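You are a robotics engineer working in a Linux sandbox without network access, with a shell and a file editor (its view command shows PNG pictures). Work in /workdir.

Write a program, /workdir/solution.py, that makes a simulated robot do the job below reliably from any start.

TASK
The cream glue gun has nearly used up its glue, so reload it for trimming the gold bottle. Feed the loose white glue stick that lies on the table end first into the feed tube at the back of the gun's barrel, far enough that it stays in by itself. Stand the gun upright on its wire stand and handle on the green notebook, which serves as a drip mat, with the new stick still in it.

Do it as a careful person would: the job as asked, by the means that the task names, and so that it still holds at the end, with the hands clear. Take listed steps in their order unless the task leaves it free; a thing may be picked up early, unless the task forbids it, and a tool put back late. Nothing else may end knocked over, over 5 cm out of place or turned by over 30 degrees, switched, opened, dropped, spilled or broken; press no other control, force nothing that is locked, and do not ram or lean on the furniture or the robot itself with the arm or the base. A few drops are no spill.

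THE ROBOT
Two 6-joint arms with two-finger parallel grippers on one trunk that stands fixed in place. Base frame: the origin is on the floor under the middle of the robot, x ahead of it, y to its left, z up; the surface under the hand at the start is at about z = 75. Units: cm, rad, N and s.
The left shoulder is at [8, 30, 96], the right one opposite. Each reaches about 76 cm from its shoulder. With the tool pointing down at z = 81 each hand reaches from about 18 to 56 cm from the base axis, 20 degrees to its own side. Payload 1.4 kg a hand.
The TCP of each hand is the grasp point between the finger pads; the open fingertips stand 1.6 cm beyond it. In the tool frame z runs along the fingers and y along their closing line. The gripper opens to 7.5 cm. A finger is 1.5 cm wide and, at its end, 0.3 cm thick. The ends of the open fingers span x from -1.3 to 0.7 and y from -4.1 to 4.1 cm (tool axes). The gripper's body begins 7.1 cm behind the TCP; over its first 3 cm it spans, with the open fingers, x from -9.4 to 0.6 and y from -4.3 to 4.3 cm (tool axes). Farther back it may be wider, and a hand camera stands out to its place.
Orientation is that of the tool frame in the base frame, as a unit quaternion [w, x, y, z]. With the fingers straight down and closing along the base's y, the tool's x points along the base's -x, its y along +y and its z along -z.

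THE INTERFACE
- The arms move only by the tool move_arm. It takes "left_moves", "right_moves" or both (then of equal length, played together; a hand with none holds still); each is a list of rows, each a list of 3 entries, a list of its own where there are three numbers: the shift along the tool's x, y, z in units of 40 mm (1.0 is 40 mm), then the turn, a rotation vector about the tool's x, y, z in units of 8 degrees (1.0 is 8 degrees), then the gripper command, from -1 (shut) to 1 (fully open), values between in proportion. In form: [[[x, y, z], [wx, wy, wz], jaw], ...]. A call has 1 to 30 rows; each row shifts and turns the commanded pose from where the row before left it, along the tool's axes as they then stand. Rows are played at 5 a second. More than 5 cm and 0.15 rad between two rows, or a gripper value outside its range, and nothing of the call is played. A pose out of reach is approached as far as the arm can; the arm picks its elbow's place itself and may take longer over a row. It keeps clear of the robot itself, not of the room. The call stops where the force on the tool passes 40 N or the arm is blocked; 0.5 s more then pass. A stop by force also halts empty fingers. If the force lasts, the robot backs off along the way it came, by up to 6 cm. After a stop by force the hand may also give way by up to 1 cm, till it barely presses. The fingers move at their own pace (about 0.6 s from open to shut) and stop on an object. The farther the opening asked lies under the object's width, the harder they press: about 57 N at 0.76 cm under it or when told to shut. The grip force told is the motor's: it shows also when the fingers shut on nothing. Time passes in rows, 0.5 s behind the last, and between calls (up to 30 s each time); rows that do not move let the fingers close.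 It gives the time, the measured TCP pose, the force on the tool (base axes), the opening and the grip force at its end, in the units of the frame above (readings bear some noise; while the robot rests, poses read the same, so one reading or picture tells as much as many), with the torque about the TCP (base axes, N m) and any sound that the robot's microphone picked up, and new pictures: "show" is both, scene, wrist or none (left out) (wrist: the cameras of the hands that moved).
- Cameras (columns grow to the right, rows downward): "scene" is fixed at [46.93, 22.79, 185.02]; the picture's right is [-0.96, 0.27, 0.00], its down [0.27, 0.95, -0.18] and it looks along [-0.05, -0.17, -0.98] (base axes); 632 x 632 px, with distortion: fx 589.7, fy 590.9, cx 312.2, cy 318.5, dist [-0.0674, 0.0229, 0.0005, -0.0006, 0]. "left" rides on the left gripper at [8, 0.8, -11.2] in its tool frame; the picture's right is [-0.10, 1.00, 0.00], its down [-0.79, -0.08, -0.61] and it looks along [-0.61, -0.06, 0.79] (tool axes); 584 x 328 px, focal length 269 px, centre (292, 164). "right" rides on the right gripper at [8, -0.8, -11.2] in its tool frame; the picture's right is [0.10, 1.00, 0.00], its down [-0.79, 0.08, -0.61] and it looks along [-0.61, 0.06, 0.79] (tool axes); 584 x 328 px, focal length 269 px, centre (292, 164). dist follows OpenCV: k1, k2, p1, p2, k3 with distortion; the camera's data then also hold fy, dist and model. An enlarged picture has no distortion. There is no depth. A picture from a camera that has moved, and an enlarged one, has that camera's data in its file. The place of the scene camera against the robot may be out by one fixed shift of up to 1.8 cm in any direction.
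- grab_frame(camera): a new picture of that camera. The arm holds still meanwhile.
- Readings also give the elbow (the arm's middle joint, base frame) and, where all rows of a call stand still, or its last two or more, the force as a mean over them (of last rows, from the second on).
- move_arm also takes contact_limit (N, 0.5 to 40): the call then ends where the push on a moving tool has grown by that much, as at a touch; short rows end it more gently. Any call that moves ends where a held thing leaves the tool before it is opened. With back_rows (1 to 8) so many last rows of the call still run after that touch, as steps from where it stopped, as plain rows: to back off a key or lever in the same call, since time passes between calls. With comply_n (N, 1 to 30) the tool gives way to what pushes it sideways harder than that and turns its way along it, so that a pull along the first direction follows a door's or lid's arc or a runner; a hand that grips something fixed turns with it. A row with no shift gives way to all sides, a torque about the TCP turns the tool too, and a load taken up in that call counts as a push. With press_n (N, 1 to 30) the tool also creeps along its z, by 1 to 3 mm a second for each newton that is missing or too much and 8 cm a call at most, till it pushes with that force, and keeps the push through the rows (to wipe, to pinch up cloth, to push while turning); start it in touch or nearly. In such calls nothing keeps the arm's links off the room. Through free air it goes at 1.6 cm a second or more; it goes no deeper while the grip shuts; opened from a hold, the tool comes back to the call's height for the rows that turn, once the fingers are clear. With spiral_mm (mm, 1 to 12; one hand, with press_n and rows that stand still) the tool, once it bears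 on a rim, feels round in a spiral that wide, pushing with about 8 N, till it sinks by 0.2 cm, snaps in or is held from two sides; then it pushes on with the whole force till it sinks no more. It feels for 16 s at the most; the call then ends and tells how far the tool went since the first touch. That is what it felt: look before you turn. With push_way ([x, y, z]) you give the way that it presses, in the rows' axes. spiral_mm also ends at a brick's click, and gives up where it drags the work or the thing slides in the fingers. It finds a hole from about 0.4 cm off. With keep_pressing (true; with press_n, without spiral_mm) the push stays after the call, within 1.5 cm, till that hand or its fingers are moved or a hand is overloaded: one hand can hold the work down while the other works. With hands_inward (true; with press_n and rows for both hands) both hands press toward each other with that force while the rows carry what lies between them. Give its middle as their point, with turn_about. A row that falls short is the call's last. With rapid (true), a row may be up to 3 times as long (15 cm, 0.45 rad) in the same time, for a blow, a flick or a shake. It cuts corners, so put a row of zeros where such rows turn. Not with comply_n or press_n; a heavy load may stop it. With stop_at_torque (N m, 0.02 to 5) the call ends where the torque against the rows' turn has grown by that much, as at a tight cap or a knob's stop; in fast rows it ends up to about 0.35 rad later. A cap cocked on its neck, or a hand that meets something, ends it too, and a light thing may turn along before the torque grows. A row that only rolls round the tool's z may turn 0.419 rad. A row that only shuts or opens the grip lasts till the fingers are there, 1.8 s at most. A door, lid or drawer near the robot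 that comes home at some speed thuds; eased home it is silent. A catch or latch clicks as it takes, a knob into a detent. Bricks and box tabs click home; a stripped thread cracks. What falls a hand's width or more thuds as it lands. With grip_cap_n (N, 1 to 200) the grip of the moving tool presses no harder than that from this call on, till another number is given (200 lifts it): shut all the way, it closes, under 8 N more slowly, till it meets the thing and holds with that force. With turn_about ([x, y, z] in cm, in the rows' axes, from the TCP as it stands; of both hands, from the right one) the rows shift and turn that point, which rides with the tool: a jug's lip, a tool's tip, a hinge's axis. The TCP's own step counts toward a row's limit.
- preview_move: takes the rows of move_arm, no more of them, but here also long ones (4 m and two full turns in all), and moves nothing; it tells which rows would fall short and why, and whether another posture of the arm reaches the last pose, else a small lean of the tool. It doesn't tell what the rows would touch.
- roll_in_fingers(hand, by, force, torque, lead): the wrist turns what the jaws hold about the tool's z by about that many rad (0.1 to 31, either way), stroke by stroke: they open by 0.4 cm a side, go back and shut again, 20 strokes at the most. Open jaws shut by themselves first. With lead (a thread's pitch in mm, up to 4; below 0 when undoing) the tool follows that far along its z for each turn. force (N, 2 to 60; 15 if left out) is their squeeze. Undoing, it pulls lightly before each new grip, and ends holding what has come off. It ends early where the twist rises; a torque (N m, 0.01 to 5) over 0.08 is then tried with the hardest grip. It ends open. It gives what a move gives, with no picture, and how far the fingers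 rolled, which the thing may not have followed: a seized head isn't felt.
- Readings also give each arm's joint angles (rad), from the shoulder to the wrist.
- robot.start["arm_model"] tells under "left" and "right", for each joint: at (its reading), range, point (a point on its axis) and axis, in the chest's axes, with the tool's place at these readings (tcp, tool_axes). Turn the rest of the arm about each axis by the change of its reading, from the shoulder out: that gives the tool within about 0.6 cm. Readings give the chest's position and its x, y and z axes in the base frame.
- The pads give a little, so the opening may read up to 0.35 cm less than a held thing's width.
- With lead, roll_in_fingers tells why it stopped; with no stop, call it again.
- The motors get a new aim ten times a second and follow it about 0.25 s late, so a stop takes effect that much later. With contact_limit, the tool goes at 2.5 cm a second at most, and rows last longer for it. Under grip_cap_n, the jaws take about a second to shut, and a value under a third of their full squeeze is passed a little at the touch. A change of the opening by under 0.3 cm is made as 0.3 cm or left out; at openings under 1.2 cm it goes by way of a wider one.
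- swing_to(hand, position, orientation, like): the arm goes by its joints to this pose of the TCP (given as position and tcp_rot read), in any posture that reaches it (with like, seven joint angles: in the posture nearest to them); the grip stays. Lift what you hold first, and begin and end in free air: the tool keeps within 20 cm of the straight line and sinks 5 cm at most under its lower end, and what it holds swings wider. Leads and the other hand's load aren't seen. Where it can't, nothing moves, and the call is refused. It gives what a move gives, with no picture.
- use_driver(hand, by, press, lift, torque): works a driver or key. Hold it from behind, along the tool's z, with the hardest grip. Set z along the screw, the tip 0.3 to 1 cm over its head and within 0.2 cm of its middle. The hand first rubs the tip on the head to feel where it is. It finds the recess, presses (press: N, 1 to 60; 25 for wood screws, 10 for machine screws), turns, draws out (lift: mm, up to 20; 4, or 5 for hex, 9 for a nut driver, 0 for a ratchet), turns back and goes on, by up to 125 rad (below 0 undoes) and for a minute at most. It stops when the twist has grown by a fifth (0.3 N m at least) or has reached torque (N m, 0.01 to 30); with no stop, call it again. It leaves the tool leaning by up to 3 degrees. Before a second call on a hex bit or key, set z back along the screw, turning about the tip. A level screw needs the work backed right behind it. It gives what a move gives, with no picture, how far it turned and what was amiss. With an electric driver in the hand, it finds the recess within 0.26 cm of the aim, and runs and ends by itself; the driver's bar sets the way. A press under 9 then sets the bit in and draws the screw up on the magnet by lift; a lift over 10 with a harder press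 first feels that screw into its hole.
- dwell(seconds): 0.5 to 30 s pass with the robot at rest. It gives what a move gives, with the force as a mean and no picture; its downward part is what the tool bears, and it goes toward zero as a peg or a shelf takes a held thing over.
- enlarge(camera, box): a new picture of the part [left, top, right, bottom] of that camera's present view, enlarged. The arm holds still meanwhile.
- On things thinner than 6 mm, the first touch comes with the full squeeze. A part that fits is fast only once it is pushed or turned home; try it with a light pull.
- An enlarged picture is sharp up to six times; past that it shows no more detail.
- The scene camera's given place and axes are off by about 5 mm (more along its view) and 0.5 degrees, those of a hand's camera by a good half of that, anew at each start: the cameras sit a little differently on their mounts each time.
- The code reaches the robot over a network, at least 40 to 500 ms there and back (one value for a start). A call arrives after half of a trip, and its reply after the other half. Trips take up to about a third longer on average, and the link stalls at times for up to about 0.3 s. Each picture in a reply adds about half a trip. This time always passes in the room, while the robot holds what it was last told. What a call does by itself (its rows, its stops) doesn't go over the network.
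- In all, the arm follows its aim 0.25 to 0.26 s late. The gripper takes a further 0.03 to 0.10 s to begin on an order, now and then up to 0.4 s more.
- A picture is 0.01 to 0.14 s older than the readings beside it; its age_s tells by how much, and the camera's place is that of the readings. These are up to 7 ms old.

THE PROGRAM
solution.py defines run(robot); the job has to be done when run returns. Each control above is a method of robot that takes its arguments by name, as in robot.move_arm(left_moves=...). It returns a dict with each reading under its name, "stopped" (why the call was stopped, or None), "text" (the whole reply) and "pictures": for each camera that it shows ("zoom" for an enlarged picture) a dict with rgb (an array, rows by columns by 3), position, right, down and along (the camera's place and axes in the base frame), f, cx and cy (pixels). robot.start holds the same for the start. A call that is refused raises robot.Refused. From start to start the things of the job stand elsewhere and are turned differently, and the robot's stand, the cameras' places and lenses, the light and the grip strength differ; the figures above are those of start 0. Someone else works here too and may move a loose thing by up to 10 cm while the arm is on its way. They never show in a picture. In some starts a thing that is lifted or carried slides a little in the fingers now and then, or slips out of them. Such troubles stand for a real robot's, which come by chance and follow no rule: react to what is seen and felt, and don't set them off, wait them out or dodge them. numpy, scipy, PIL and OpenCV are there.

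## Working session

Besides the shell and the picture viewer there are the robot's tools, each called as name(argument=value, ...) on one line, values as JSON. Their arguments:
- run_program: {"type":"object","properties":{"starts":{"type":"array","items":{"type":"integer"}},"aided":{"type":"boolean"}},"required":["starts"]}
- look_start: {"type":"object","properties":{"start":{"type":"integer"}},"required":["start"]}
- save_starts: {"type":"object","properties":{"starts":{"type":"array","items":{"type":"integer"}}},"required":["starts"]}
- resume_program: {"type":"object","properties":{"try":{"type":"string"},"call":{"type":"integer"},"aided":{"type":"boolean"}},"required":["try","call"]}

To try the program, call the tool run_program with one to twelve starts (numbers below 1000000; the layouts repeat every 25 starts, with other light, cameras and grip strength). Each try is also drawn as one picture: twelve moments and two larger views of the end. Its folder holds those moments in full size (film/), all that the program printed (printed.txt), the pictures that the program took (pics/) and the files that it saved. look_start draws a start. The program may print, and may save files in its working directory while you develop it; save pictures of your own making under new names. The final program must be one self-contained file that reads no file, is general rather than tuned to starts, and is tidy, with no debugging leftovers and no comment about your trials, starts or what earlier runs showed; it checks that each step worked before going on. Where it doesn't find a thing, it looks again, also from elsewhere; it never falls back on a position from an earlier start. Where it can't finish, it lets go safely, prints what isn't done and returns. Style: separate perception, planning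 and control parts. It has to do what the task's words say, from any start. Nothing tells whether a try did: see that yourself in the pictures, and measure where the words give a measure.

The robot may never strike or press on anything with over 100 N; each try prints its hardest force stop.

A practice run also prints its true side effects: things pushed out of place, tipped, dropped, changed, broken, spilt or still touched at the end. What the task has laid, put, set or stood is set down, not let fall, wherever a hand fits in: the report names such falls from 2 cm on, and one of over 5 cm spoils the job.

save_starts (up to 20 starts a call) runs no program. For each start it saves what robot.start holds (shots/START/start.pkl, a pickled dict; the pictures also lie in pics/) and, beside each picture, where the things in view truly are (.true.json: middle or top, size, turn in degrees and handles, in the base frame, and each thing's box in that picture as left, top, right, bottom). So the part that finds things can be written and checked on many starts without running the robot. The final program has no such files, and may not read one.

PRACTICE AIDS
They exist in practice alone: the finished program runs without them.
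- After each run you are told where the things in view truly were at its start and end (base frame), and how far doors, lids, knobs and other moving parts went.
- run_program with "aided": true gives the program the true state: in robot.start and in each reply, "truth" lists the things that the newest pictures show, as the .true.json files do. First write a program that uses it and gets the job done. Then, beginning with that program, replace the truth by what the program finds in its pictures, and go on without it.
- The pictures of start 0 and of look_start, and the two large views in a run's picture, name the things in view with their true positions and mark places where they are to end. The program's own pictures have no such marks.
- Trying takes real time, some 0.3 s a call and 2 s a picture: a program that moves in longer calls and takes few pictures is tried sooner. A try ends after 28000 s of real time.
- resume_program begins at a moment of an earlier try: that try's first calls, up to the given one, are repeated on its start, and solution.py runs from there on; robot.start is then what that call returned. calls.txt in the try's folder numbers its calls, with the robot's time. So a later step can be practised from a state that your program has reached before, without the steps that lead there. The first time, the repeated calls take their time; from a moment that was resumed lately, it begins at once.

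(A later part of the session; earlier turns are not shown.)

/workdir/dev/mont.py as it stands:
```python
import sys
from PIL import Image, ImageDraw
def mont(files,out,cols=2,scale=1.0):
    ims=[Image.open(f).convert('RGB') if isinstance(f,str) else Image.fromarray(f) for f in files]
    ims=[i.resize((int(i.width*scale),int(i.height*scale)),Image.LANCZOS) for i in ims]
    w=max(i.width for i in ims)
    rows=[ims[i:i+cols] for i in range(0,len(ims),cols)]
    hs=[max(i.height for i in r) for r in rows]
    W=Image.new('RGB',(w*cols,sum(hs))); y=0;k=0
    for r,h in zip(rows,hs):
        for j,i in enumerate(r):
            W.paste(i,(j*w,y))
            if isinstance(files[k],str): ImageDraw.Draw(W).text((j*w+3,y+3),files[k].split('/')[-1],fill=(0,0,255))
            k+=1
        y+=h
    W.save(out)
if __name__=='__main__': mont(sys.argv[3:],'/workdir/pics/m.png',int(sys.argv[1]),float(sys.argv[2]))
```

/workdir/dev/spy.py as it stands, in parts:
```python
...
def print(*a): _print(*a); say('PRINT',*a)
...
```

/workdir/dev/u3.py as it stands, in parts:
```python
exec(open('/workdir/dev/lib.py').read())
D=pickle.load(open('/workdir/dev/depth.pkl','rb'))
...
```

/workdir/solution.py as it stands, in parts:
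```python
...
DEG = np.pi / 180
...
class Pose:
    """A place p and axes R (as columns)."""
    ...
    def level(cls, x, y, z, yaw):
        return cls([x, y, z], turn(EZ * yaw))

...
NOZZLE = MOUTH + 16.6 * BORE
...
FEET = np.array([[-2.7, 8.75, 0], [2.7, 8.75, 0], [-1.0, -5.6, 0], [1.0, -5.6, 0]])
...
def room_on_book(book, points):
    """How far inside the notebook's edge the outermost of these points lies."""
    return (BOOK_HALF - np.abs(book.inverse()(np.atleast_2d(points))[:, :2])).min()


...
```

run_program(starts=[448,449,450,451,452,453,454,455,456,457,458,459])

```text
start 448: the program ran to its end; ended at 146 s after 113 calls; force stops 0; side effects: none; picture: runs/058_start448/film.png
truly, at the start (base frame, cm): glue stick middle [50.0, -22.0, 75.5], turned 0.0 degrees; glue gun feed tube top [57.0, -1.2, 84.9], turned 0.0 degrees; glue gun middle [57.0, -2.3, 81.4], turned -90.0 degrees; notebook middle [46.4, 28.5, 75.6], turned 112.0 degrees; wooden gift tag middle [64.5, -34.0, 75.1], turned -78.0 degrees; heat switch middle [55.3, -4.5, 82.0], slid to 0.0 (shut 0.0, open 0.6); glue gun trigger middle [57.0, -3.4, 79.4], slid to -0.0 (shut 0.0, open 1.4); box lid middle [67.5, -46.0, 80.2], turned -84.0 degrees; wire stand middle [57.0, 4.2, 76.0], turned to -0.0 degrees (shut 0.0, open 62.0); red satin ribbon middle [70.0, -21.6, 75.2], its own corners [[58.4, -20.2, 75.0], [58.7, -23.9, 75.0], [81.4, -22.5, 75.7], [81.4, -19.2, 75.1]], 100% lying open; gift box middle [67.5, -46.0, 77.6], turned -84.0 degrees; gold rhinestone strip middle [71.4, -15.9, 75.1], its own corners [[60.1, -16.8, 75.1], [60.3, -18.2, 75.1], [82.9, -15.7, 75.1], [82.7, -14.2, 75.1]], 100% lying open; silver rhinestone strip middle [70.2,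 13.0, 75.1], its own corners [[59.6, 16.7, 75.1], [59.2, 15.2, 75.1], [81.1, 10.1, 75.1], [81.5, 11.6, 75.1]], 100% lying open; gold rosette middle [77.5, -26.0, 75.4], turned -80.0 degrees; glue stick cup middle [66.5, -58.5, 78.0], turned -90.0 degrees; silver rosette middle [80.0, -30.5, 75.4], turned -60.0 degrees
truly, at the end (base frame, cm): glue stick middle [51.1, 28.4, 88.8], turned 145.0 degrees; glue gun feed tube top [46.9, 28.8, 86.2], turned 83.0 degrees; glue gun middle [47.9, 28.7, 82.7], turned -7.0 degrees; notebook middle [46.4, 28.5, 75.6], turned 112.0 degrees; wire stand middle [41.5, 29.4, 77.3], turned to -0.0 degrees (shut 0.0, open 62.0); heat switch middle [49.9, 26.8, 83.3], slid to 0.0 (shut 0.0, open 0.6); glue gun trigger middle [49.1, 28.6, 80.7], slid to -0.0 (shut 0.0, open 1.4); box lid middle [67.5, -46.0, 80.2], turned -84.0 degrees
truly, parts that move: heat switch slides from 0 (shut) to 6 (open) mm: 0 at the start, 0 to 0 on the way, 0 at the end; glue gun trigger slides from 0 (shut) to 14 (open) mm: -0 at the start, -0 to -0 on the way, -0 at the end; wire stand turns from 0 (shut) to 62 (open) degrees: -0 at the start, -0 to 0.9 on the way, -0 at the end
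Done: the stick is 4.0 cm deep in the gun, which stands on the notebook.

start 449: the program ran to its end; ended at 153 s after 116 calls; force stops 0; side effects: none; picture: runs/058_start449/film.png
truly, at the start (base frame, cm): glue stick middle [55.0, -27.0, 75.5], turned 0.0 degrees; glue gun feed tube top [62.0, -6.2, 84.9], turned 0.0 degrees; glue gun middle [62.0, -7.3, 81.4], turned -90.0 degrees; notebook middle [67.3, 37.7, 75.6], turned 95.0 degrees; heat switch middle [60.3, -9.5, 82.0], slid to 0.0 (shut 0.0, open 0.6); glue gun trigger middle [62.0, -8.4, 79.4], slid to -0.0 (shut 0.0, open 1.4); wooden gift tag middle [69.5, -39.0, 75.1], turned -78.0 degrees; red satin ribbon middle [75.0, -26.6, 75.2], its own corners [[63.4, -25.2, 75.0], [63.7, -28.9, 75.0], [86.4, -27.5, 75.7], [86.4, -24.2, 75.1]], 100% lying open; wire stand middle [62.0, -0.8, 76.0], turned to -0.0 degrees (shut 0.0, open 62.0); box lid middle [72.5, -51.0, 80.2], turned -84.0 degrees; gold rhinestone strip middle [76.4, -20.9, 75.1], its own corners [[65.1, -21.8, 75.1], [65.3, -23.2, 75.1], [87.9, -20.7, 75.1], [87.7, -19.2, 75.1]], 100% lying open; gift box middle [72.5, -51.0, 77.6], turned -84.0 degrees; silver rhinestone strip middle [75.2, 8.0, 75.1], its own corners [[64.6, 11.7, 75.1], [64.2, 10.2, 75.1], [86.1, 5.1, 75.1], [86.5, 6.6, 75.1]], 100% lying open; gold rosette middle [82.5, -31.0, 75.4], turned -80.0 degrees
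truly, at the end (base frame, cm): glue stick middle [71.5, 36.0, 88.9], turned 122.0 degrees; glue gun feed tube top [67.3, 37.9, 86.2], turned 66.0 degrees; glue gun middle [68.3, 37.5, 82.7], turned -24.0 degrees; notebook middle [67.3, 37.7, 75.6], turned 95.0 degrees; wire stand middle [62.4, 40.1, 77.3], turned to -0.0 degrees (shut 0.0, open 62.0); heat switch middle [69.7, 35.0, 83.3], slid to 0.0 (shut 0.0, open 0.6); glue gun trigger middle [69.4, 37.0, 80.7], slid to -0.0 (shut 0.0, open 1.4)
truly, parts that move: heat switch slides from 0 (shut) to 6 (open) mm: 0 at the start, 0 to 0 on the way, 0 at the end; glue gun trigger slides from 0 (shut) to 14 (open) mm: -0 at the start, -0 to -0 on the way, -0 at the end; wire stand turns from 0 (shut) to 62 (open) degrees: -0 at the start, -0 to 0.4 on the way, -0 at the end; dial turns from 0 (shut) to 355 (open) degrees: 0 at the start, 0 to 0 on the way, 0 at the end
Done: the stick is 3.8 cm deep in the gun, which stands on the notebook.

start 450: the program ran to its end; ended at 153 s after 115 calls; force stops 0; side effects: none; picture: runs/058_start450/film.png
truly, at the start (base frame, cm): glue stick middle [50.0, -27.0, 75.5], turned 0.0 degrees; glue gun feed tube top [57.0, -6.2, 84.9], turned 0.0 degrees; glue gun middle [57.0, -7.3, 81.4], turned -90.0 degrees; notebook middle [54.6, 34.2, 75.6], turned 164.0 degrees; glue gun trigger middle [57.0, -8.4, 79.4], slid to -0.0 (shut 0.0, open 1.4); wooden gift tag middle [64.5, -39.0, 75.1], turned -78.0 degrees; red satin ribbon middle [70.0, -26.6, 75.2], its own corners [[58.4, -25.2, 75.0], [58.7, -28.9, 75.0], [81.4, -27.5, 75.7], [81.4, -24.2, 75.1]], 100% lying open; gold rhinestone strip middle [71.4, -20.9, 75.1], its own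 corners [[60.1, -21.8, 75.1], [60.3, -23.2, 75.1], [82.9, -20.7, 75.1], [82.7, -19.2, 75.1]], 100% lying open; box lid middle [67.5, -51.0, 80.2], turned -84.0 degrees; wire stand middle [57.0, -0.8, 76.0], turned to -0.0 degrees (shut 0.0, open 62.0); gift box middle [67.5, -51.0, 77.6], turned -84.0 degrees; silver rhinestone strip middle [70.2, 8.0, 75.1], its own corners [[59.6, 11.7, 75.1], [59.2, 10.2, 75.1], [81.1, 5.1, 75.1], [81.5, 6.6, 75.1]], 100% lying open; gold rosette middle [77.5, -31.0, 75.4], turned -80.0 degrees; silver rosette middle [80.0, -35.5, 75.4], turned -60.0 degrees; glue stick cup middle [66.5, -63.5, 78.0], turned -90.0 degrees
truly, at the end (base frame, cm): glue stick middle [57.2, 37.1, 88.8], turned -160.0 degrees; glue gun feed tube top [54.1, 34.0, 86.2], turned 135.0 degrees; glue gun middle [54.8, 34.8, 82.7], turned 45.0 degrees; notebook middle [54.6, 34.2, 75.6], turned 164.0 degrees; heat switch middle [57.6, 35.2, 83.3], slid to 0.0 (shut 0.0, open 0.6); glue gun trigger middle [55.7, 35.6, 80.7], slid to -0.0 (shut 0.0, open 1.4); wire stand middle [50.3, 30.2, 77.3], turned to 0.1 degrees (shut 0.0, open 62.0); box lid middle [67.5, -51.0, 80.2], turned -84.0 degrees; wooden gift tag middle [64.5, -39.0, 75.1], turned -78.0 degrees
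truly, parts that move: glue gun trigger slides from 0 (shut) to 14 (open) mm: -0 at the start, -0 to -0 on the way, -0 at the end; wire stand turns from 0 (shut) to 62 (open) degrees: -0 at the start, -0 to 0.3 on the way, 0.1 at the end; heat switch slides from 0 (shut) to 6 (open) mm: 0 at the start, 0 to 0 on the way, 0 at the end; dial turns from 0 (shut) to 355 (open) degrees: 0 at the start, 0 to 0 on the way, 0 at the end
Done: the stick is 3.9 cm deep in the gun, which stands on the notebook.

start 451: the program ran to its end; ended at 187 s after 127 calls; force stops 0; side effects: none; picture: runs/058_start451/film.png
truly, at the start (base frame, cm): glue stick middle [45.0, -27.0, 75.5], turned 0.0 degrees; glue gun feed tube top [52.0, -6.2, 84.9], turned 0.0 degrees; glue gun middle [52.0, -7.3, 81.4], turned -90.0 degrees; notebook middle [55.2, 37.8, 75.6], turned -155.0 degrees; heat switch middle [50.3, -9.5, 82.0], slid to 0.0 (shut 0.0, open 0.6); wooden gift tag middle [59.5, -39.0, 75.1], turned -78.0 degrees; glue gun trigger middle [52.0, -8.4, 79.4], slid to -0.0 (shut 0.0, open 1.4); red satin ribbon middle [65.0, -26.6, 75.2], its own corners [[53.4, -25.2, 75.0], [53.7, -28.9, 75.0], [76.4, -27.5, 75.7], [76.4, -24.2, 75.1]], 100% lying open; gold rhinestone strip middle [66.4, -20.9, 75.1], its own corners [[55.1, -21.8, 75.1], [55.3, -23.2, 75.1], [77.9, -20.7, 75.1], [77.7, -19.2, 75.1]], 100% lying open; box lid middle [62.5, -51.0, 80.2], turned -84.0 degrees; gift box middle [62.5, -51.0, 77.6], turned -84.0 degrees; wire stand middle [52.0, -0.8, 76.0], turned to -0.0 degrees (shut 0.0, open 62.0); gold rosette middle [72.5, -31.0, 75.4], turned -80.0 degrees; silver rhinestone strip middle [65.2, 8.0, 75.1], its own corners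 [[54.6, 11.7, 75.1], [54.2, 10.2, 75.1], [76.1, 5.1, 75.1], [76.5, 6.6, 75.1]], 100% lying open; silver rosette middle [75.0, -35.5, 75.4], turned -60.0 degrees; paint dish middle [72.0, 52.0, 76.7], turned -90.0 degrees
truly, at the end (base frame, cm): glue stick middle [58.5, 35.3, 88.9], turned 120.0 degrees; glue gun feed tube top [54.9, 38.0, 86.2], turned 54.0 degrees; glue gun middle [55.8, 37.3, 82.7], turned -36.0 degrees; notebook middle [55.2, 37.8, 75.6], turned -155.0 degrees; wire stand middle [50.6, 41.1, 77.3], turned to -0.0 degrees (shut 0.0, open 62.0); heat switch middle [56.6, 34.7, 83.3], slid to 0.0 (shut 0.0, open 0.6); box lid middle [62.5, -51.0, 80.2], turned -84.0 degrees; wooden gift tag middle [59.5, -39.0, 75.1], turned -78.0 degrees; gift box middle [62.5, -51.0, 77.6], turned -84.0 degrees; glue stick cup middle [61.5, -63.5, 78.0], turned -90.0 degrees
truly, parts that move: heat switch slides from 0 (shut) to 6 (open) mm: 0 at the start, 0 to 0 on the way, 0 at the end; glue gun trigger slides from 0 (shut) to 14 (open) mm: -0 at the start, -0 to -0 on the way, -0 at the end; wire stand turns from 0 (shut) to 62 (open) degrees: -0 at the start, -0 to 0.7 on the way, -0 at the end; dial turns from 0 (shut) to 355 (open) degrees: 0 at the start, 0 to 0 on the way, 0 at the end
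Done: the stick is 3.9 cm deep in the gun, which stands on the notebook.

start 452: the program ran to its end; ended at 121 s after 110 calls; force stops 0; side effects: none; picture: runs/058_start452/film.png
truly, at the start (base frame, cm): glue stick middle [45.0, -27.0, 75.5], turned 0.0 degrees; glue gun feed tube top [52.0, -6.2, 84.9], turned 0.0 degrees; glue gun middle [52.0, -7.3, 81.4], turned -90.0 degrees; notebook middle [45.8, 27.0, 75.6], turned 114.0 degrees; heat switch middle [50.3, -9.5, 82.0], slid to 0.0 (shut 0.0, open 0.6); wooden gift tag middle [59.5, -39.0, 75.1], turned -78.0 degrees; glue gun trigger middle [52.0, -8.4, 79.4], slid to -0.0 (shut 0.0, open 1.4); red satin ribbon middle [65.0, -26.6, 75.2], its own corners [[53.4, -25.2, 75.0], [53.7, -28.9, 75.0], [76.4, -27.5, 75.7], [76.4, -24.2, 75.1]], 100% lying open; gold rhinestone strip middle [66.4, -20.9, 75.1], its own corners [[55.1, -21.8, 75.1], [55.3, -23.2, 75.1], [77.9, -20.7, 75.1], [77.7, -19.2, 75.1]], 100% lying open; box lid middle [62.5, -51.0, 80.2], turned -84.0 degrees; gift box middle [62.5, -51.0, 77.6], turned -84.0 degrees; wire stand middle [52.0, -0.8, 76.0], turned to -0.0 degrees (shut 0.0, open 62.0); gold rosette middle [72.5, -31.0, 75.4], turned -80.0 degrees; silver rhinestone strip middle [65.2, 8.0, 75.1], its own corners [[54.6, 11.7, 75.1], [54.2, 10.2, 75.1], [76.1, 5.1, 75.1], [76.5, 6.6, 75.1]], 100% lying open; paint dish middle [72.0, 52.0, 76.7], turned -90.0 degrees; glue stick cup middle [61.5, -63.5, 78.0], turned -90.0 degrees
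truly, at the end (base frame, cm): glue stick middle [50.7, 27.2, 88.8], turned 149.0 degrees; glue gun feed tube top [46.3, 27.7, 86.2], turned 86.0 degrees; glue gun middle [47.3, 27.6, 82.7], turned -4.0 degrees; notebook middle [45.8, 27.0, 75.6], turned 114.0 degrees; wire stand middle [40.9, 28.1, 77.3], turned to -0.0 degrees (shut 0.0, open 62.0); heat switch middle [49.4, 25.8, 83.3], slid to 0.0 (shut 0.0, open 0.6); glue gun trigger middle [48.5, 27.6, 80.7], slid to -0.0 (shut 0.0, open 1.4); box lid middle [62.5, -51.0, 80.2], turned -84.0 degrees; wooden gift tag middle [59.5, -39.0, 75.1], turned -78.0 degrees; gift box middle [62.5, -51.0, 77.6], turned -84.0 degrees; glue stick cup middle [61.5, -63.5, 78.0], turned -90.0 degrees
truly, parts that move: heat switch slides from 0 (shut) to 6 (open) mm: 0 at the start, 0 to 0 on the way, 0 at the end; glue gun trigger slides from 0 (shut) to 14 (open) mm: -0 at the start, -0 to -0 on the way, -0 at the end; wire stand turns from 0 (shut) to 62 (open) degrees: -0 at the start, -0 to 0.7 on the way, -0 at the end
Done: the stick is 3.8 cm deep in the gun, which stands on the notebook.

start 453: the program ran to its end; ended at 137 s after 114 calls; force stops 0; side effects: none; picture: runs/058_start453/film.png
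truly, at the start (base frame, cm): glue stick middle [45.0, -27.0, 75.5], turned 0.0 degrees; glue gun feed tube top [52.0, -6.2, 84.9], turned 0.0 degrees; glue gun middle [52.0, -7.3, 81.4], turned -90.0 degrees; notebook middle [47.3, 25.0, 75.6], turned -122.0 degrees; heat switch middle [50.3, -9.5, 82.0], slid to 0.0 (shut 0.0, open 0.6); wooden gift tag middle [59.5, -39.0, 75.1], turned -78.0 degrees; glue gun trigger middle [52.0, -8.4, 79.4], slid to -0.0 (shut 0.0, open 1.4); red satin ribbon middle [65.0, -26.6, 75.2], its own corners [[53.4, -25.2, 75.0], [53.7, -28.9, 75.0], [76.4, -27.5, 75.7], [76.4, -24.2, 75.1]], 100% lying open; gold rhinestone strip middle [66.4, -20.9, 75.1], its own corners [[55.1, -21.8, 75.1], [55.3, -23.2, 75.1], [77.9, -20.7, 75.1], [77.7, -19.2, 75.1]], 100% lying open; box lid middle [62.5, -51.0, 80.2], turned -84.0 degrees; gift box middle [62.5, -51.0, 77.6], turned -84.0 degrees; wire stand middle [52.0, -0.8, 76.0], turned to -0.0 degrees (shut 0.0, open 62.0); gold rosette middle [72.5, -31.0, 75.4], turned -80.0 degrees; silver rhinestone strip middle [65.2, 8.0, 75.1], its own corners [[54.6, 11.7, 75.1], [54.2, 10.2, 75.1], [76.1, 5.1, 75.1], [76.5, 6.6, 75.1]], 100% lying open; silver rosette middle [75.0, -35.5, 75.4], turned -60.0 degrees; paint dish middle [72.0, 52.0, 76.7], turned -90.0 degrees
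truly, at the end (base frame, cm): glue stick middle [49.3, 21.2, 88.8], turned -81.0 degrees; glue gun feed tube top [47.2, 25.0, 86.2], turned 30.0 degrees; glue gun middle [47.7, 24.1, 82.7], turned -60.0 degrees; notebook middle [47.3, 25.0, 75.6], turned -122.0 degrees; wire stand middle [44.5, 29.6, 77.3], turned to -0.0 degrees (shut 0.0, open 62.0); heat switch middle [47.3, 21.3, 83.3], slid to 0.0 (shut 0.0, open 0.6); glue gun trigger middle [48.3, 23.0, 80.7], slid to -0.0 (shut 0.0, open 1.4); box lid middle [62.5, -51.0, 80.2], turned -84.0 degrees; wooden gift tag middle [59.5, -39.0, 75.1], turned -78.0 degrees; gift box middle [62.5, -51.0, 77.6], turned -84.0 degrees; glue stick cup middle [61.5, -63.5, 78.0], turned -90.0 degrees
truly, parts that move: heat switch slides from 0 (shut) to 6 (open) mm: 0 at the start, 0 to 0 on the way, 0 at the end; glue gun trigger slides from 0 (shut) to 14 (open) mm: -0 at the start, -0 to -0 on the way, -0 at the end; wire stand turns from 0 (shut) to 62 (open) degrees: -0 at the start, -0 to 0.8 on the way, -0 at the end
Done: the stick is 4.0 cm deep in the gun, which stands on the notebook.

start 454: the program ran to its end; ended at 147 s after 132 calls; force stops 0; side effects: none; picture: runs/058_start454/film.png
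truly, at the start (base frame, cm): glue stick middle [55.0, -27.0, 75.5], turned 0.0 degrees; glue gun feed tube top [62.0, -6.2, 84.9], turned 0.0 degrees; glue gun middle [62.0, -7.3, 81.4], turned -90.0 degrees; notebook middle [65.1, 27.7, 75.6], turned -46.0 degrees; heat switch middle [60.3, -9.5, 82.0], slid to 0.0 (shut 0.0, open 0.6); glue gun trigger middle [62.0, -8.4, 79.4], slid to -0.0 (shut 0.0, open 1.4); wooden gift tag middle [69.5, -39.0, 75.1], turned -78.0 degrees; red satin ribbon middle [75.0, -26.6, 75.2], its own corners [[63.4, -25.2, 75.0], [63.7, -28.9, 75.0], [86.4, -27.5, 75.7], [86.4, -24.2, 75.1]], 100% lying open; box lid middle [72.5, -51.0, 80.2], turned -84.0 degrees; gold rhinestone strip middle [76.4, -20.9, 75.1], its own corners [[65.1, -21.8, 75.1], [65.3, -23.2, 75.1], [87.9, -20.7, 75.1], [87.7, -19.2, 75.1]], 100% lying open; gift box middle [72.5, -51.0, 77.6], turned -84.0 degrees; silver rhinestone strip middle [75.2, 8.0, 75.1], its own corners [[64.6, 11.7, 75.1], [64.2, 10.2, 75.1], [86.1, 5.1, 75.1], [86.5, 6.6, 75.1]], 100% lying open; gold rosette middle [82.5, -31.0, 75.4], turned -80.0 degrees
truly, at the end (base frame, cm): glue stick middle [69.7, 28.5, 88.8], turned -107.0 degrees; glue gun feed tube top [65.4, 27.2, 86.2], turned 107.0 degrees; glue gun middle [66.4, 27.5, 82.7], turned 17.0 degrees; notebook middle [65.1, 27.7, 75.6], turned -46.0 degrees; wire stand middle [60.2, 25.6, 77.3], turned to -0.0 degrees (shut 0.0, open 62.0)
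truly, parts that move: heat switch slides from 0 (shut) to 6 (open) mm: 0 at the start, 0 to 0 on the way, 0 at the end; glue gun trigger slides from 0 (shut) to 14 (open) mm: -0 at the start, -0 to -0 on the way, -0 at the end; wire stand turns from 0 (shut) to 62 (open) degrees: -0 at the start, -0 to 0.5 on the way, -0 at the end; dial turns from 0 (shut) to 355 (open) degrees: 0 at the start, 0 to 0 on the way, 0 at the end
Done: the stick is 3.6 cm deep in the gun, which stands on the notebook.

start 455: the program ran to its end; ended at 196 s after 152 calls; force stops 0; side effects: none; picture: runs/058_start455/film.png
truly, at the start (base frame, cm): glue stick middle [45.0, -27.0, 75.5], turned 0.0 degrees; glue gun feed tube top [52.0, -6.2, 84.9], turned 0.0 degrees; glue gun middle [52.0, -7.3, 81.4], turned -90.0 degrees; notebook middle [42.1, 24.2, 75.6], turned 100.0 degrees; heat switch middle [50.3, -9.5, 82.0], slid to 0.0 (shut 0.0, open 0.6); wooden gift tag middle [59.5, -39.0, 75.1], turned -78.0 degrees; glue gun trigger middle [52.0, -8.4, 79.4], slid to -0.0 (shut 0.0, open 1.4); red satin ribbon middle [65.0, -26.6, 75.2], its own corners [[53.4, -25.2, 75.0], [53.7, -28.9, 75.0], [76.4, -27.5, 75.7], [76.4, -24.2, 75.1]], 100% lying open; gold rhinestone strip middle [66.4, -20.9, 75.1], its own corners [[55.1, -21.8, 75.1], [55.3, -23.2, 75.1], [77.9, -20.7, 75.1], [77.7, -19.2, 75.1]], 100% lying open; box lid middle [62.5, -51.0, 80.2], turned -84.0 degrees; gift box middle [62.5, -51.0, 77.6], turned -84.0 degrees; wire stand middle [52.0, -0.8, 76.0], turned to -0.0 degrees (shut 0.0, open 62.0); gold rosette middle [72.5, -31.0, 75.4], turned -80.0 degrees; silver rhinestone strip middle [65.2, 8.0, 75.1], its own corners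 [[54.6, 11.7, 75.1], [54.2, 10.2, 75.1], [76.1, 5.1, 75.1], [76.5, 6.6, 75.1]], 100% lying open; silver rosette middle [75.0, -35.5, 75.4], turned -60.0 degrees; paint dish middle [72.0, 52.0, 76.7], turned -90.0 degrees
truly, at the end (base frame, cm): glue stick middle [45.3, 27.1, 88.8], turned -100.0 degrees; glue gun feed tube top [41.9, 24.4, 86.2], turned 129.0 degrees; glue gun middle [42.8, 25.1, 82.7], turned 39.0 degrees; notebook middle [42.1, 24.2, 75.6], turned 100.0 degrees; heat switch middle [45.5, 25.2, 83.3], slid to 0.0 (shut 0.0, open 0.6); glue gun trigger middle [43.7, 25.9, 80.7], slid to -0.0 (shut 0.0, open 1.4); wire stand middle [37.7, 21.1, 77.3], turned to 0.2 degrees (shut 0.0, open 62.0); box lid middle [62.5, -51.0, 80.2], turned -84.0 degrees; wooden gift tag middle [59.5, -39.0, 75.1], turned -78.0 degrees; gift box middle [62.5, -51.0, 77.6], turned -84.0 degrees; glue stick cup middle [61.5, -63.5, 78.0], turned -90.0 degrees
truly, parts that move: heat switch slides from 0 (shut) to 6 (open) mm: 0 at the start, 0 to 0 on the way, 0 at the end; glue gun trigger slides from 0 (shut) to 14 (open) mm: -0 at the start, -0 to -0 on the way, -0 at the end; wire stand turns from 0 (shut) to 62 (open) degrees: -0 at the start, -0 to 0.5 on the way, 0.2 at the end
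Trouble: the glue gun has slipped out of the fingers.
Done: the stick is 4.0 cm deep in the gun, which stands on the notebook.

start 456: the program ran to its end; ended at 194 s after 135 calls; force stops 0; side effects: none; picture: runs/058_start456/film.png
truly, at the start (base frame, cm): glue stick middle [55.0, -27.0, 75.5], turned 0.0 degrees; glue gun feed tube top [62.0, -6.2, 84.9], turned 0.0 degrees; glue gun middle [62.0, -7.3, 81.4], turned -90.0 degrees; notebook middle [60.3, 31.1, 75.6], turned 91.0 degrees; glue gun trigger middle [62.0, -8.4, 79.4], slid to -0.0 (shut 0.0, open 1.4); wooden gift tag middle [69.5, -39.0, 75.1], turned -78.0 degrees; red satin ribbon middle [75.0, -26.6, 75.2], its own corners [[63.4, -25.2, 75.0], [63.7, -28.9, 75.0], [86.4, -27.5, 75.7], [86.4, -24.2, 75.1]], 100% lying open; wire stand middle [62.0, -0.8, 76.0], turned to -0.0 degrees (shut 0.0, open 62.0); box lid middle [72.5, -51.0, 80.2], turned -84.0 degrees; gold rhinestone strip middle [76.4, -20.9, 75.1], its own corners [[65.1, -21.8, 75.1], [65.3, -23.2, 75.1], [87.9, -20.7, 75.1], [87.7, -19.2, 75.1]], 100% lying open; gift box middle [72.5, -51.0, 77.6], turned -84.0 degrees; silver rhinestone strip middle [75.2, 8.0, 75.1], its own corners [[64.6, 11.7, 75.1], [64.2, 10.2, 75.1], [86.1, 5.1, 75.1], [86.5, 6.6, 75.1]], 100% lying open; gold rosette middle [82.5, -31.0, 75.4], turned -80.0 degrees
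truly, at the end (base frame, cm): glue stick middle [64.5, 29.5, 88.7], turned -106.0 degrees; glue gun feed tube top [60.6, 31.4, 86.2], turned 63.0 degrees; glue gun middle [61.5, 30.9, 82.7], turned -27.0 degrees; notebook middle [60.3, 31.1, 75.6], turned 91.0 degrees; wire stand middle [55.8, 33.9, 77.3], turned to -0.0 degrees (shut 0.0, open 62.0); heat switch middle [62.8, 28.4, 83.3], slid to 0.0 (shut 0.0, open 0.6); glue gun trigger middle [62.6, 30.4, 80.7], slid to -0.0 (shut 0.0, open 1.4)
truly, parts that move: glue gun trigger slides from 0 (shut) to 14 (open) mm: -0 at the start, -0 to -0 on the way, -0 at the end; wire stand turns from 0 (shut) to 62 (open) degrees: -0 at the start, -0 to 0.4 on the way, -0 at the end; heat switch slides from 0 (shut) to 6 (open) mm: 0 at the start, 0 to 0 on the way, 0 at the end; dial turns from 0 (shut) to 355 (open) degrees: 0 at the start, 0 to 0 on the way, 0 at the end
Done: the stick is 3.9 cm deep in the gun, which stands on the notebook.

start 457: the program ran to its end; ended at 136 s after 115 calls; force stops 0; side effects: none; picture: runs/058_start457/film.png
truly, at the start (base frame, cm): glue stick middle [50.0, -27.0, 75.5], turned 0.0 degrees; glue gun feed tube top [57.0, -6.2, 84.9], turned 0.0 degrees; glue gun middle [57.0, -7.3, 81.4], turned -90.0 degrees; notebook middle [47.5, 31.4, 75.6], turned -48.0 degrees; glue gun trigger middle [57.0, -8.4, 79.4], slid to -0.0 (shut 0.0, open 1.4); wooden gift tag middle [64.5, -39.0, 75.1], turned -78.0 degrees; red satin ribbon middle [70.0, -26.6, 75.2], its own corners [[58.4, -25.2, 75.0], [58.7, -28.9, 75.0], [81.4, -27.5, 75.7], [81.4, -24.2, 75.1]], 100% lying open; gold rhinestone strip middle [71.4, -20.9, 75.1], its own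 corners [[60.1, -21.8, 75.1], [60.3, -23.2, 75.1], [82.9, -20.7, 75.1], [82.7, -19.2, 75.1]], 100% lying open; box lid middle [67.5, -51.0, 80.2], turned -84.0 degrees; wire stand middle [57.0, -0.8, 76.0], turned to -0.0 degrees (shut 0.0, open 62.0); gift box middle [67.5, -51.0, 77.6], turned -84.0 degrees; silver rhinestone strip middle [70.2, 8.0, 75.1], its own corners [[59.6, 11.7, 75.1], [59.2, 10.2, 75.1], [81.1, 5.1, 75.1], [81.5, 6.6, 75.1]], 100% lying open; gold rosette middle [77.5, -31.0, 75.4], turned -80.0 degrees; silver rosette middle [80.0, -35.5, 75.4], turned -60.0 degrees; glue stick cup middle [66.5, -63.5, 78.0], turned -90.0 degrees; paint dish middle [77.0, 52.0, 76.7], turned -90.0 degrees
truly, at the end (base frame, cm): glue stick middle [52.2, 32.2, 88.8], turned 155.0 degrees; glue gun feed tube top [47.9, 31.2, 86.2], turned 104.0 degrees; glue gun middle [48.9, 31.4, 82.7], turned 14.0 degrees; notebook middle [47.5, 31.4, 75.6], turned -48.0 degrees; heat switch middle [51.5, 30.4, 83.3], slid to 0.0 (shut 0.0, open 0.6); glue gun trigger middle [50.0, 31.7, 80.7], slid to -0.0 (shut 0.0, open 1.4); wire stand middle [42.7, 29.8, 77.3], turned to -0.0 degrees (shut 0.0, open 62.0); box lid middle [67.5, -51.0, 80.2], turned -84.0 degrees; wooden gift tag middle [64.5, -39.0, 75.1], turned -78.0 degrees
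truly, parts that move: glue gun trigger slides from 0 (shut) to 14 (open) mm: -0 at the start, -0 to -0 on the way, -0 at the end; wire stand turns from 0 (shut) to 62 (open) degrees: -0 at the start, -0 to 0.5 on the way, -0 at the end; heat switch slides from 0 (shut) to 6 (open) mm: 0 at the start, 0 to 0 on the way, 0 at the end
Done: the stick is 3.7 cm deep in the gun, which stands on the notebook.

start 458: the program ran to its end; ended at 160 s after 112 calls; force stops 0; side effects: none; picture: runs/058_start458/film.png
truly, at the start (base frame, cm): glue stick middle [50.0, -27.0, 75.5], turned 0.0 degrees; glue gun feed tube top [57.0, -6.2, 84.9], turned 0.0 degrees; glue gun middle [57.0, -7.3, 81.4], turned -90.0 degrees; notebook middle [56.6, 24.5, 75.6], turned -7.0 degrees; glue gun trigger middle [57.0, -8.4, 79.4], slid to -0.0 (shut 0.0, open 1.4); wooden gift tag middle [64.5, -39.0, 75.1], turned -78.0 degrees; red satin ribbon middle [70.0, -26.6, 75.2], its own corners [[58.4, -25.2, 75.0], [58.7, -28.9, 75.0], [81.4, -27.5, 75.7], [81.4, -24.2, 75.1]], 100% lying open; gold rhinestone strip middle [71.4, -20.9, 75.1], its own corners [[60.1, -21.8, 75.1], [60.3, -23.2, 75.1], [82.9, -20.7, 75.1], [82.7, -19.2, 75.1]], 100% lying open; box lid middle [67.5, -51.0, 80.2], turned -84.0 degrees; wire stand middle [57.0, -0.8, 76.0], turned to -0.0 degrees (shut 0.0, open 62.0); gift box middle [67.5, -51.0, 77.6], turned -84.0 degrees; silver rhinestone strip middle [70.2, 8.0, 75.1], its own corners [[59.6, 11.7, 75.1], [59.2, 10.2, 75.1], [81.1, 5.1, 75.1], [81.5, 6.6, 75.1]], 100% lying open; gold rosette middle [77.5, -31.0, 75.4], turned -80.0 degrees; silver rosette middle [80.0, -35.5, 75.4], turned -60.0 degrees; glue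 stick cup middle [66.5, -63.5, 78.0], turned -90.0 degrees
truly, at the end (base frame, cm): glue stick middle [59.0, 20.7, 88.8], turned 64.0 degrees; glue gun feed tube top [57.3, 24.7, 86.2], turned 25.0 degrees; glue gun middle [57.8, 23.8, 82.7], turned -65.0 degrees; notebook middle [56.6, 24.5, 75.6], turned -7.0 degrees; wire stand middle [55.1, 29.6, 77.3], turned to -0.0 degrees (shut 0.0, open 62.0); heat switch middle [57.2, 21.0, 83.3], slid to 0.0 (shut 0.0, open 0.6); glue gun trigger middle [58.2, 22.7, 80.7], slid to -0.0 (shut 0.0, open 1.4); box lid middle [67.5, -51.0, 80.2], turned -84.0 degrees; wooden gift tag middle [64.5, -39.0, 75.1], turned -78.0 degrees
truly, parts that move: glue gun trigger slides from 0 (shut) to 14 (open) mm: -0 at the start, -0 to -0 on the way, -0 at the end; wire stand turns from 0 (shut) to 62 (open) degrees: -0 at the start, -0 to 0.5 on the way, -0 at the end; heat switch slides from 0 (shut) to 6 (open) mm: -0 at the start, -0 to -0 on the way, 0 at the end; dial turns from 0 (shut) to 355 (open) degrees: 0 at the start, 0 to 0 on the way, 0 at the end
Done: the stick is 3.9 cm deep in the gun, which stands on the notebook.

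start 459: the program ran to its end; ended at 122 s after 113 calls; force stops 0; side effects: none; picture: runs/058_start459/film.png
truly, at the start (base frame, cm): glue stick middle [55.0, -27.0, 75.5], turned 0.0 degrees; glue gun feed tube top [62.0, -6.2, 84.9], turned 0.0 degrees; glue gun middle [62.0, -7.3, 81.4], turned -90.0 degrees; notebook middle [58.6, 32.6, 75.6], turned -39.0 degrees; heat switch middle [60.3, -9.5, 82.0], slid to 0.0 (shut 0.0, open 0.6); glue gun trigger middle [62.0, -8.4, 79.4], slid to -0.0 (shut 0.0, open 1.4); wooden gift tag middle [69.5, -39.0, 75.1], turned -78.0 degrees; red satin ribbon middle [75.0, -26.6, 75.2], its own corners [[63.4, -25.2, 75.0], [63.7, -28.9, 75.0], [86.4, -27.5, 75.7], [86.4, -24.2, 75.1]], 100% lying open; wire stand middle [62.0, -0.8, 76.0], turned to -0.0 degrees (shut 0.0, open 62.0); box lid middle [72.5, -51.0, 80.2], turned -84.0 degrees; gold rhinestone strip middle [76.4, -20.9, 75.1], its own corners [[65.1, -21.8, 75.1], [65.3, -23.2, 75.1], [87.9, -20.7, 75.1], [87.7, -19.2, 75.1]], 100% lying open; gift box middle [72.5, -51.0, 77.6], turned -84.0 degrees; silver rhinestone strip middle [75.2, 8.0, 75.1], its own corners [[64.6, 11.7, 75.1], [64.2, 10.2, 75.1], [86.1, 5.1, 75.1], [86.5, 6.6, 75.1]], 100% lying open
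truly, at the end (base frame, cm): glue stick middle [63.2, 34.1, 88.8], turned 134.0 degrees; glue gun feed tube top [59.0, 32.4, 86.2], turned 112.0 degrees; glue gun middle [60.0, 32.8, 82.7], turned 22.0 degrees; notebook middle [58.6, 32.6, 75.6], turned -40.0 degrees; wire stand middle [54.0, 30.4, 77.3], turned to -0.0 degrees (shut 0.0, open 62.0); glue gun trigger middle [61.1, 33.3, 80.7], slid to -0.0 (shut 0.0, open 1.4); heat switch middle [62.7, 32.1, 83.3], slid to 0.0 (shut 0.0, open 0.6)
truly, parts that move: heat switch slides from 0 (shut) to 6 (open) mm: 0 at the start, 0 to 0 on the way, 0 at the end; glue gun trigger slides from 0 (shut) to 14 (open) mm: -0 at the start, -0 to -0 on the way, -0 at the end; wire stand turns from 0 (shut) to 62 (open) degrees: -0 at the start, -0 to 0.3 on the way, -0 at the end; dial turns from 0 (shut) to 355 (open) degrees: 0 at the start, 0 to 0 on the way, 0 at the end
Done: the stick is 3.7 cm deep in the gun, which stands on the notebook.
```

```bash
cd /workdir && export OMP_NUM_THREADS=1 && python3 dev/topview.py 058 all 448 449 450 451 452 453 454 455 456 457 458 459 >/dev/null; cat > dev/u4.py <<'E'
exec(open('/workdir/dev/lib.py').read())
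# stick, tube top, gun yaw, book xy, book yaw
T={448:([51.1,28.4,88.8],[46.9,28.8,86.2],83,[46.4,28.5],112),449:([71.5,36.0,88.9],[67.3,37.9,86.2],66,[67.3,37.7],95),450:([57.2,37.1,88.8],[54.1,34.0,86.2],135,[54.6,34.2],164),451:([58.5,35.3,88.9],[54.9,38.0,86.2],54,[55.2,37.8],-155),452:([50.7,27.2,88.8],[46.3,27.7,86.2],86,[45.8,27.0],114),453:([49.3,21.2,88.8],[47.2,25.0,86.2],30,[47.3,25.0],-122),454:([69.7,28.5,88.8],[65.4,27.2,86.2],107,[65.1,27.7],-46),455:([45.3,27.1,88.8],[41.9,24.4,86.2],129,[42.1,24.2],100),456:([64.5,29.5,88.7],[60.6,31.4,86.2],63,[60.3,31.1],91),457:([52.2,32.2,88.8],[47.9,31.2,86.2],104,[47.5,31.4],-48),458:([59.0,20.7,88.8],[57.3,24.7,86.2],25,[56.6,24.5],-7),459:([63.2,34.1,88.8],[59.0,32.4,86.2],112,[58.6,32.6],-40)}
for k,(a,b,yaw,c,by) in T.items():
    gun=Pose.level(*b[:2],76.3,yaw*DEG)@Pose([0,-3.43,0]); book=Pose.level(*c,76.3,by*DEG)
    print(k,'depth %.1f feet inside edge %.1f nozzle %.1f'%(9-np.linalg.norm(np.subtract(a,b)),room_on_book(book,gun(FEET)),room_on_book(book,gun(NOZZLE))))
E
python3 dev/u4.py; cmp solution.py runs/058_start459/solution.py && echo "solution.py is the tested file"; grep -nE "open\(|pickle|truth|say\(|sleep|trial|start [0-9]" solution.py
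```

```text
448 depth 4.0 feet inside edge 1.5 nozzle 1.6
449 depth 3.7 feet inside edge 2.1 nozzle 1.1
450 depth 3.9 feet inside edge 1.9 nozzle 0.7
451 depth 3.8 feet inside edge 2.2 nozzle 0.7
452 depth 3.9 feet inside edge 1.3 nozzle 1.7
453 depth 3.9 feet inside edge 2.1 nozzle 0.9
454 depth 3.8 feet inside edge 1.7 nozzle 0.7
455 depth 3.9 feet inside edge 1.8 nozzle 0.9
456 depth 4.0 feet inside edge 1.8 nozzle 1.3
457 depth 3.9 feet inside edge 1.8 nozzle 1.1
458 depth 3.9 feet inside edge 1.0 nozzle 1.1
459 depth 3.8 feet inside edge 1.7 nozzle 1.1
solution.py is the tested file
```

View /workdir/pics/all.png

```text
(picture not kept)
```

View /workdir/runs/058_start455/film.png

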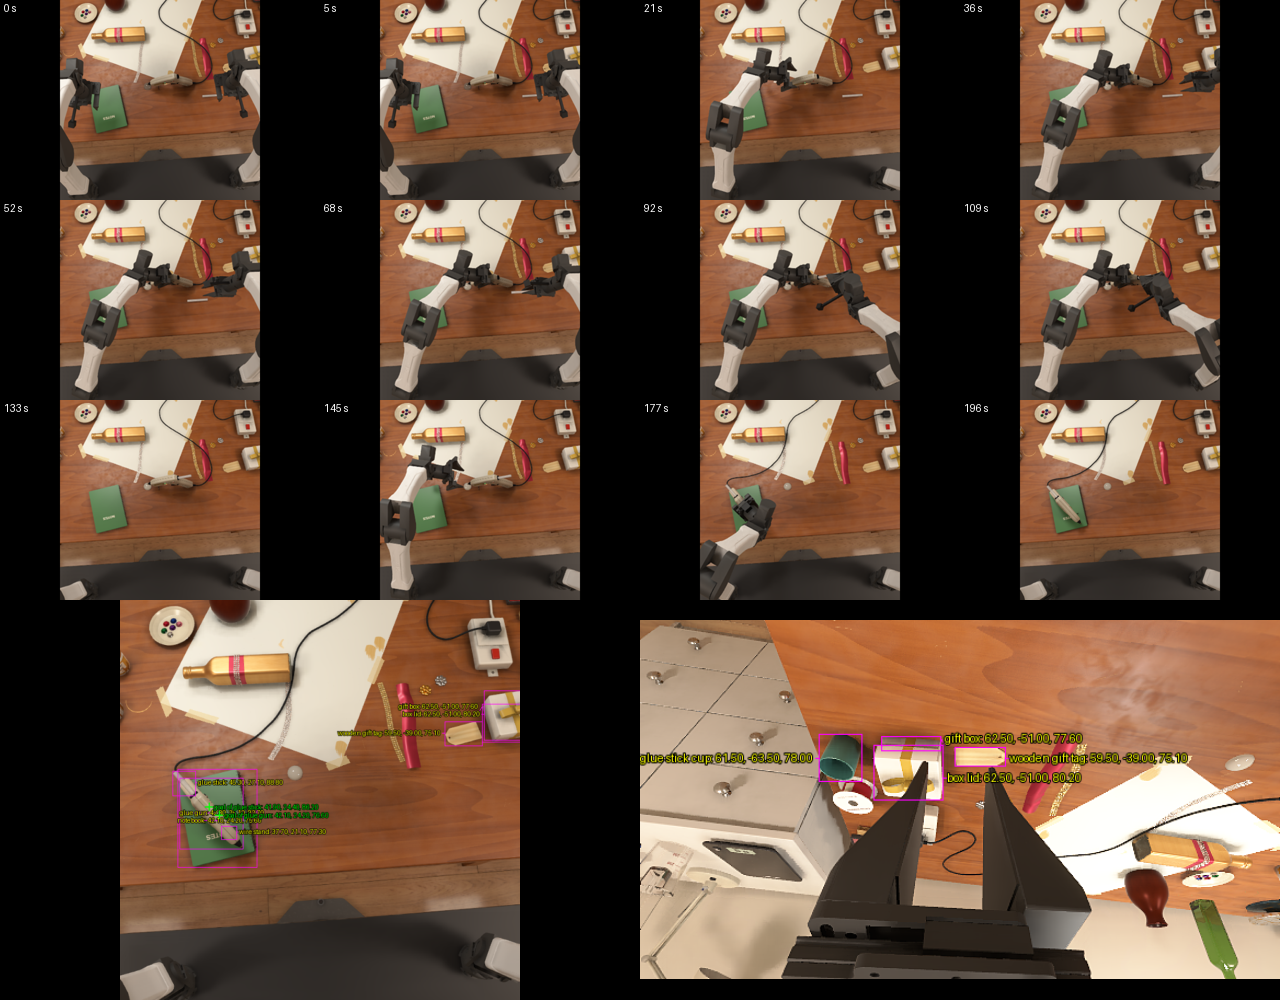

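```bash
cd /workdir && cmp solution.py runs/058_start459/solution.py && echo "solution.py is the tested file" && mkdir -p /tmp/alone && cp solution.py /tmp/alone/ && cd /tmp/alone && python3 -c "import solution; print(callable(solution.run))"
```

```text
solution.py is the tested file
True
```

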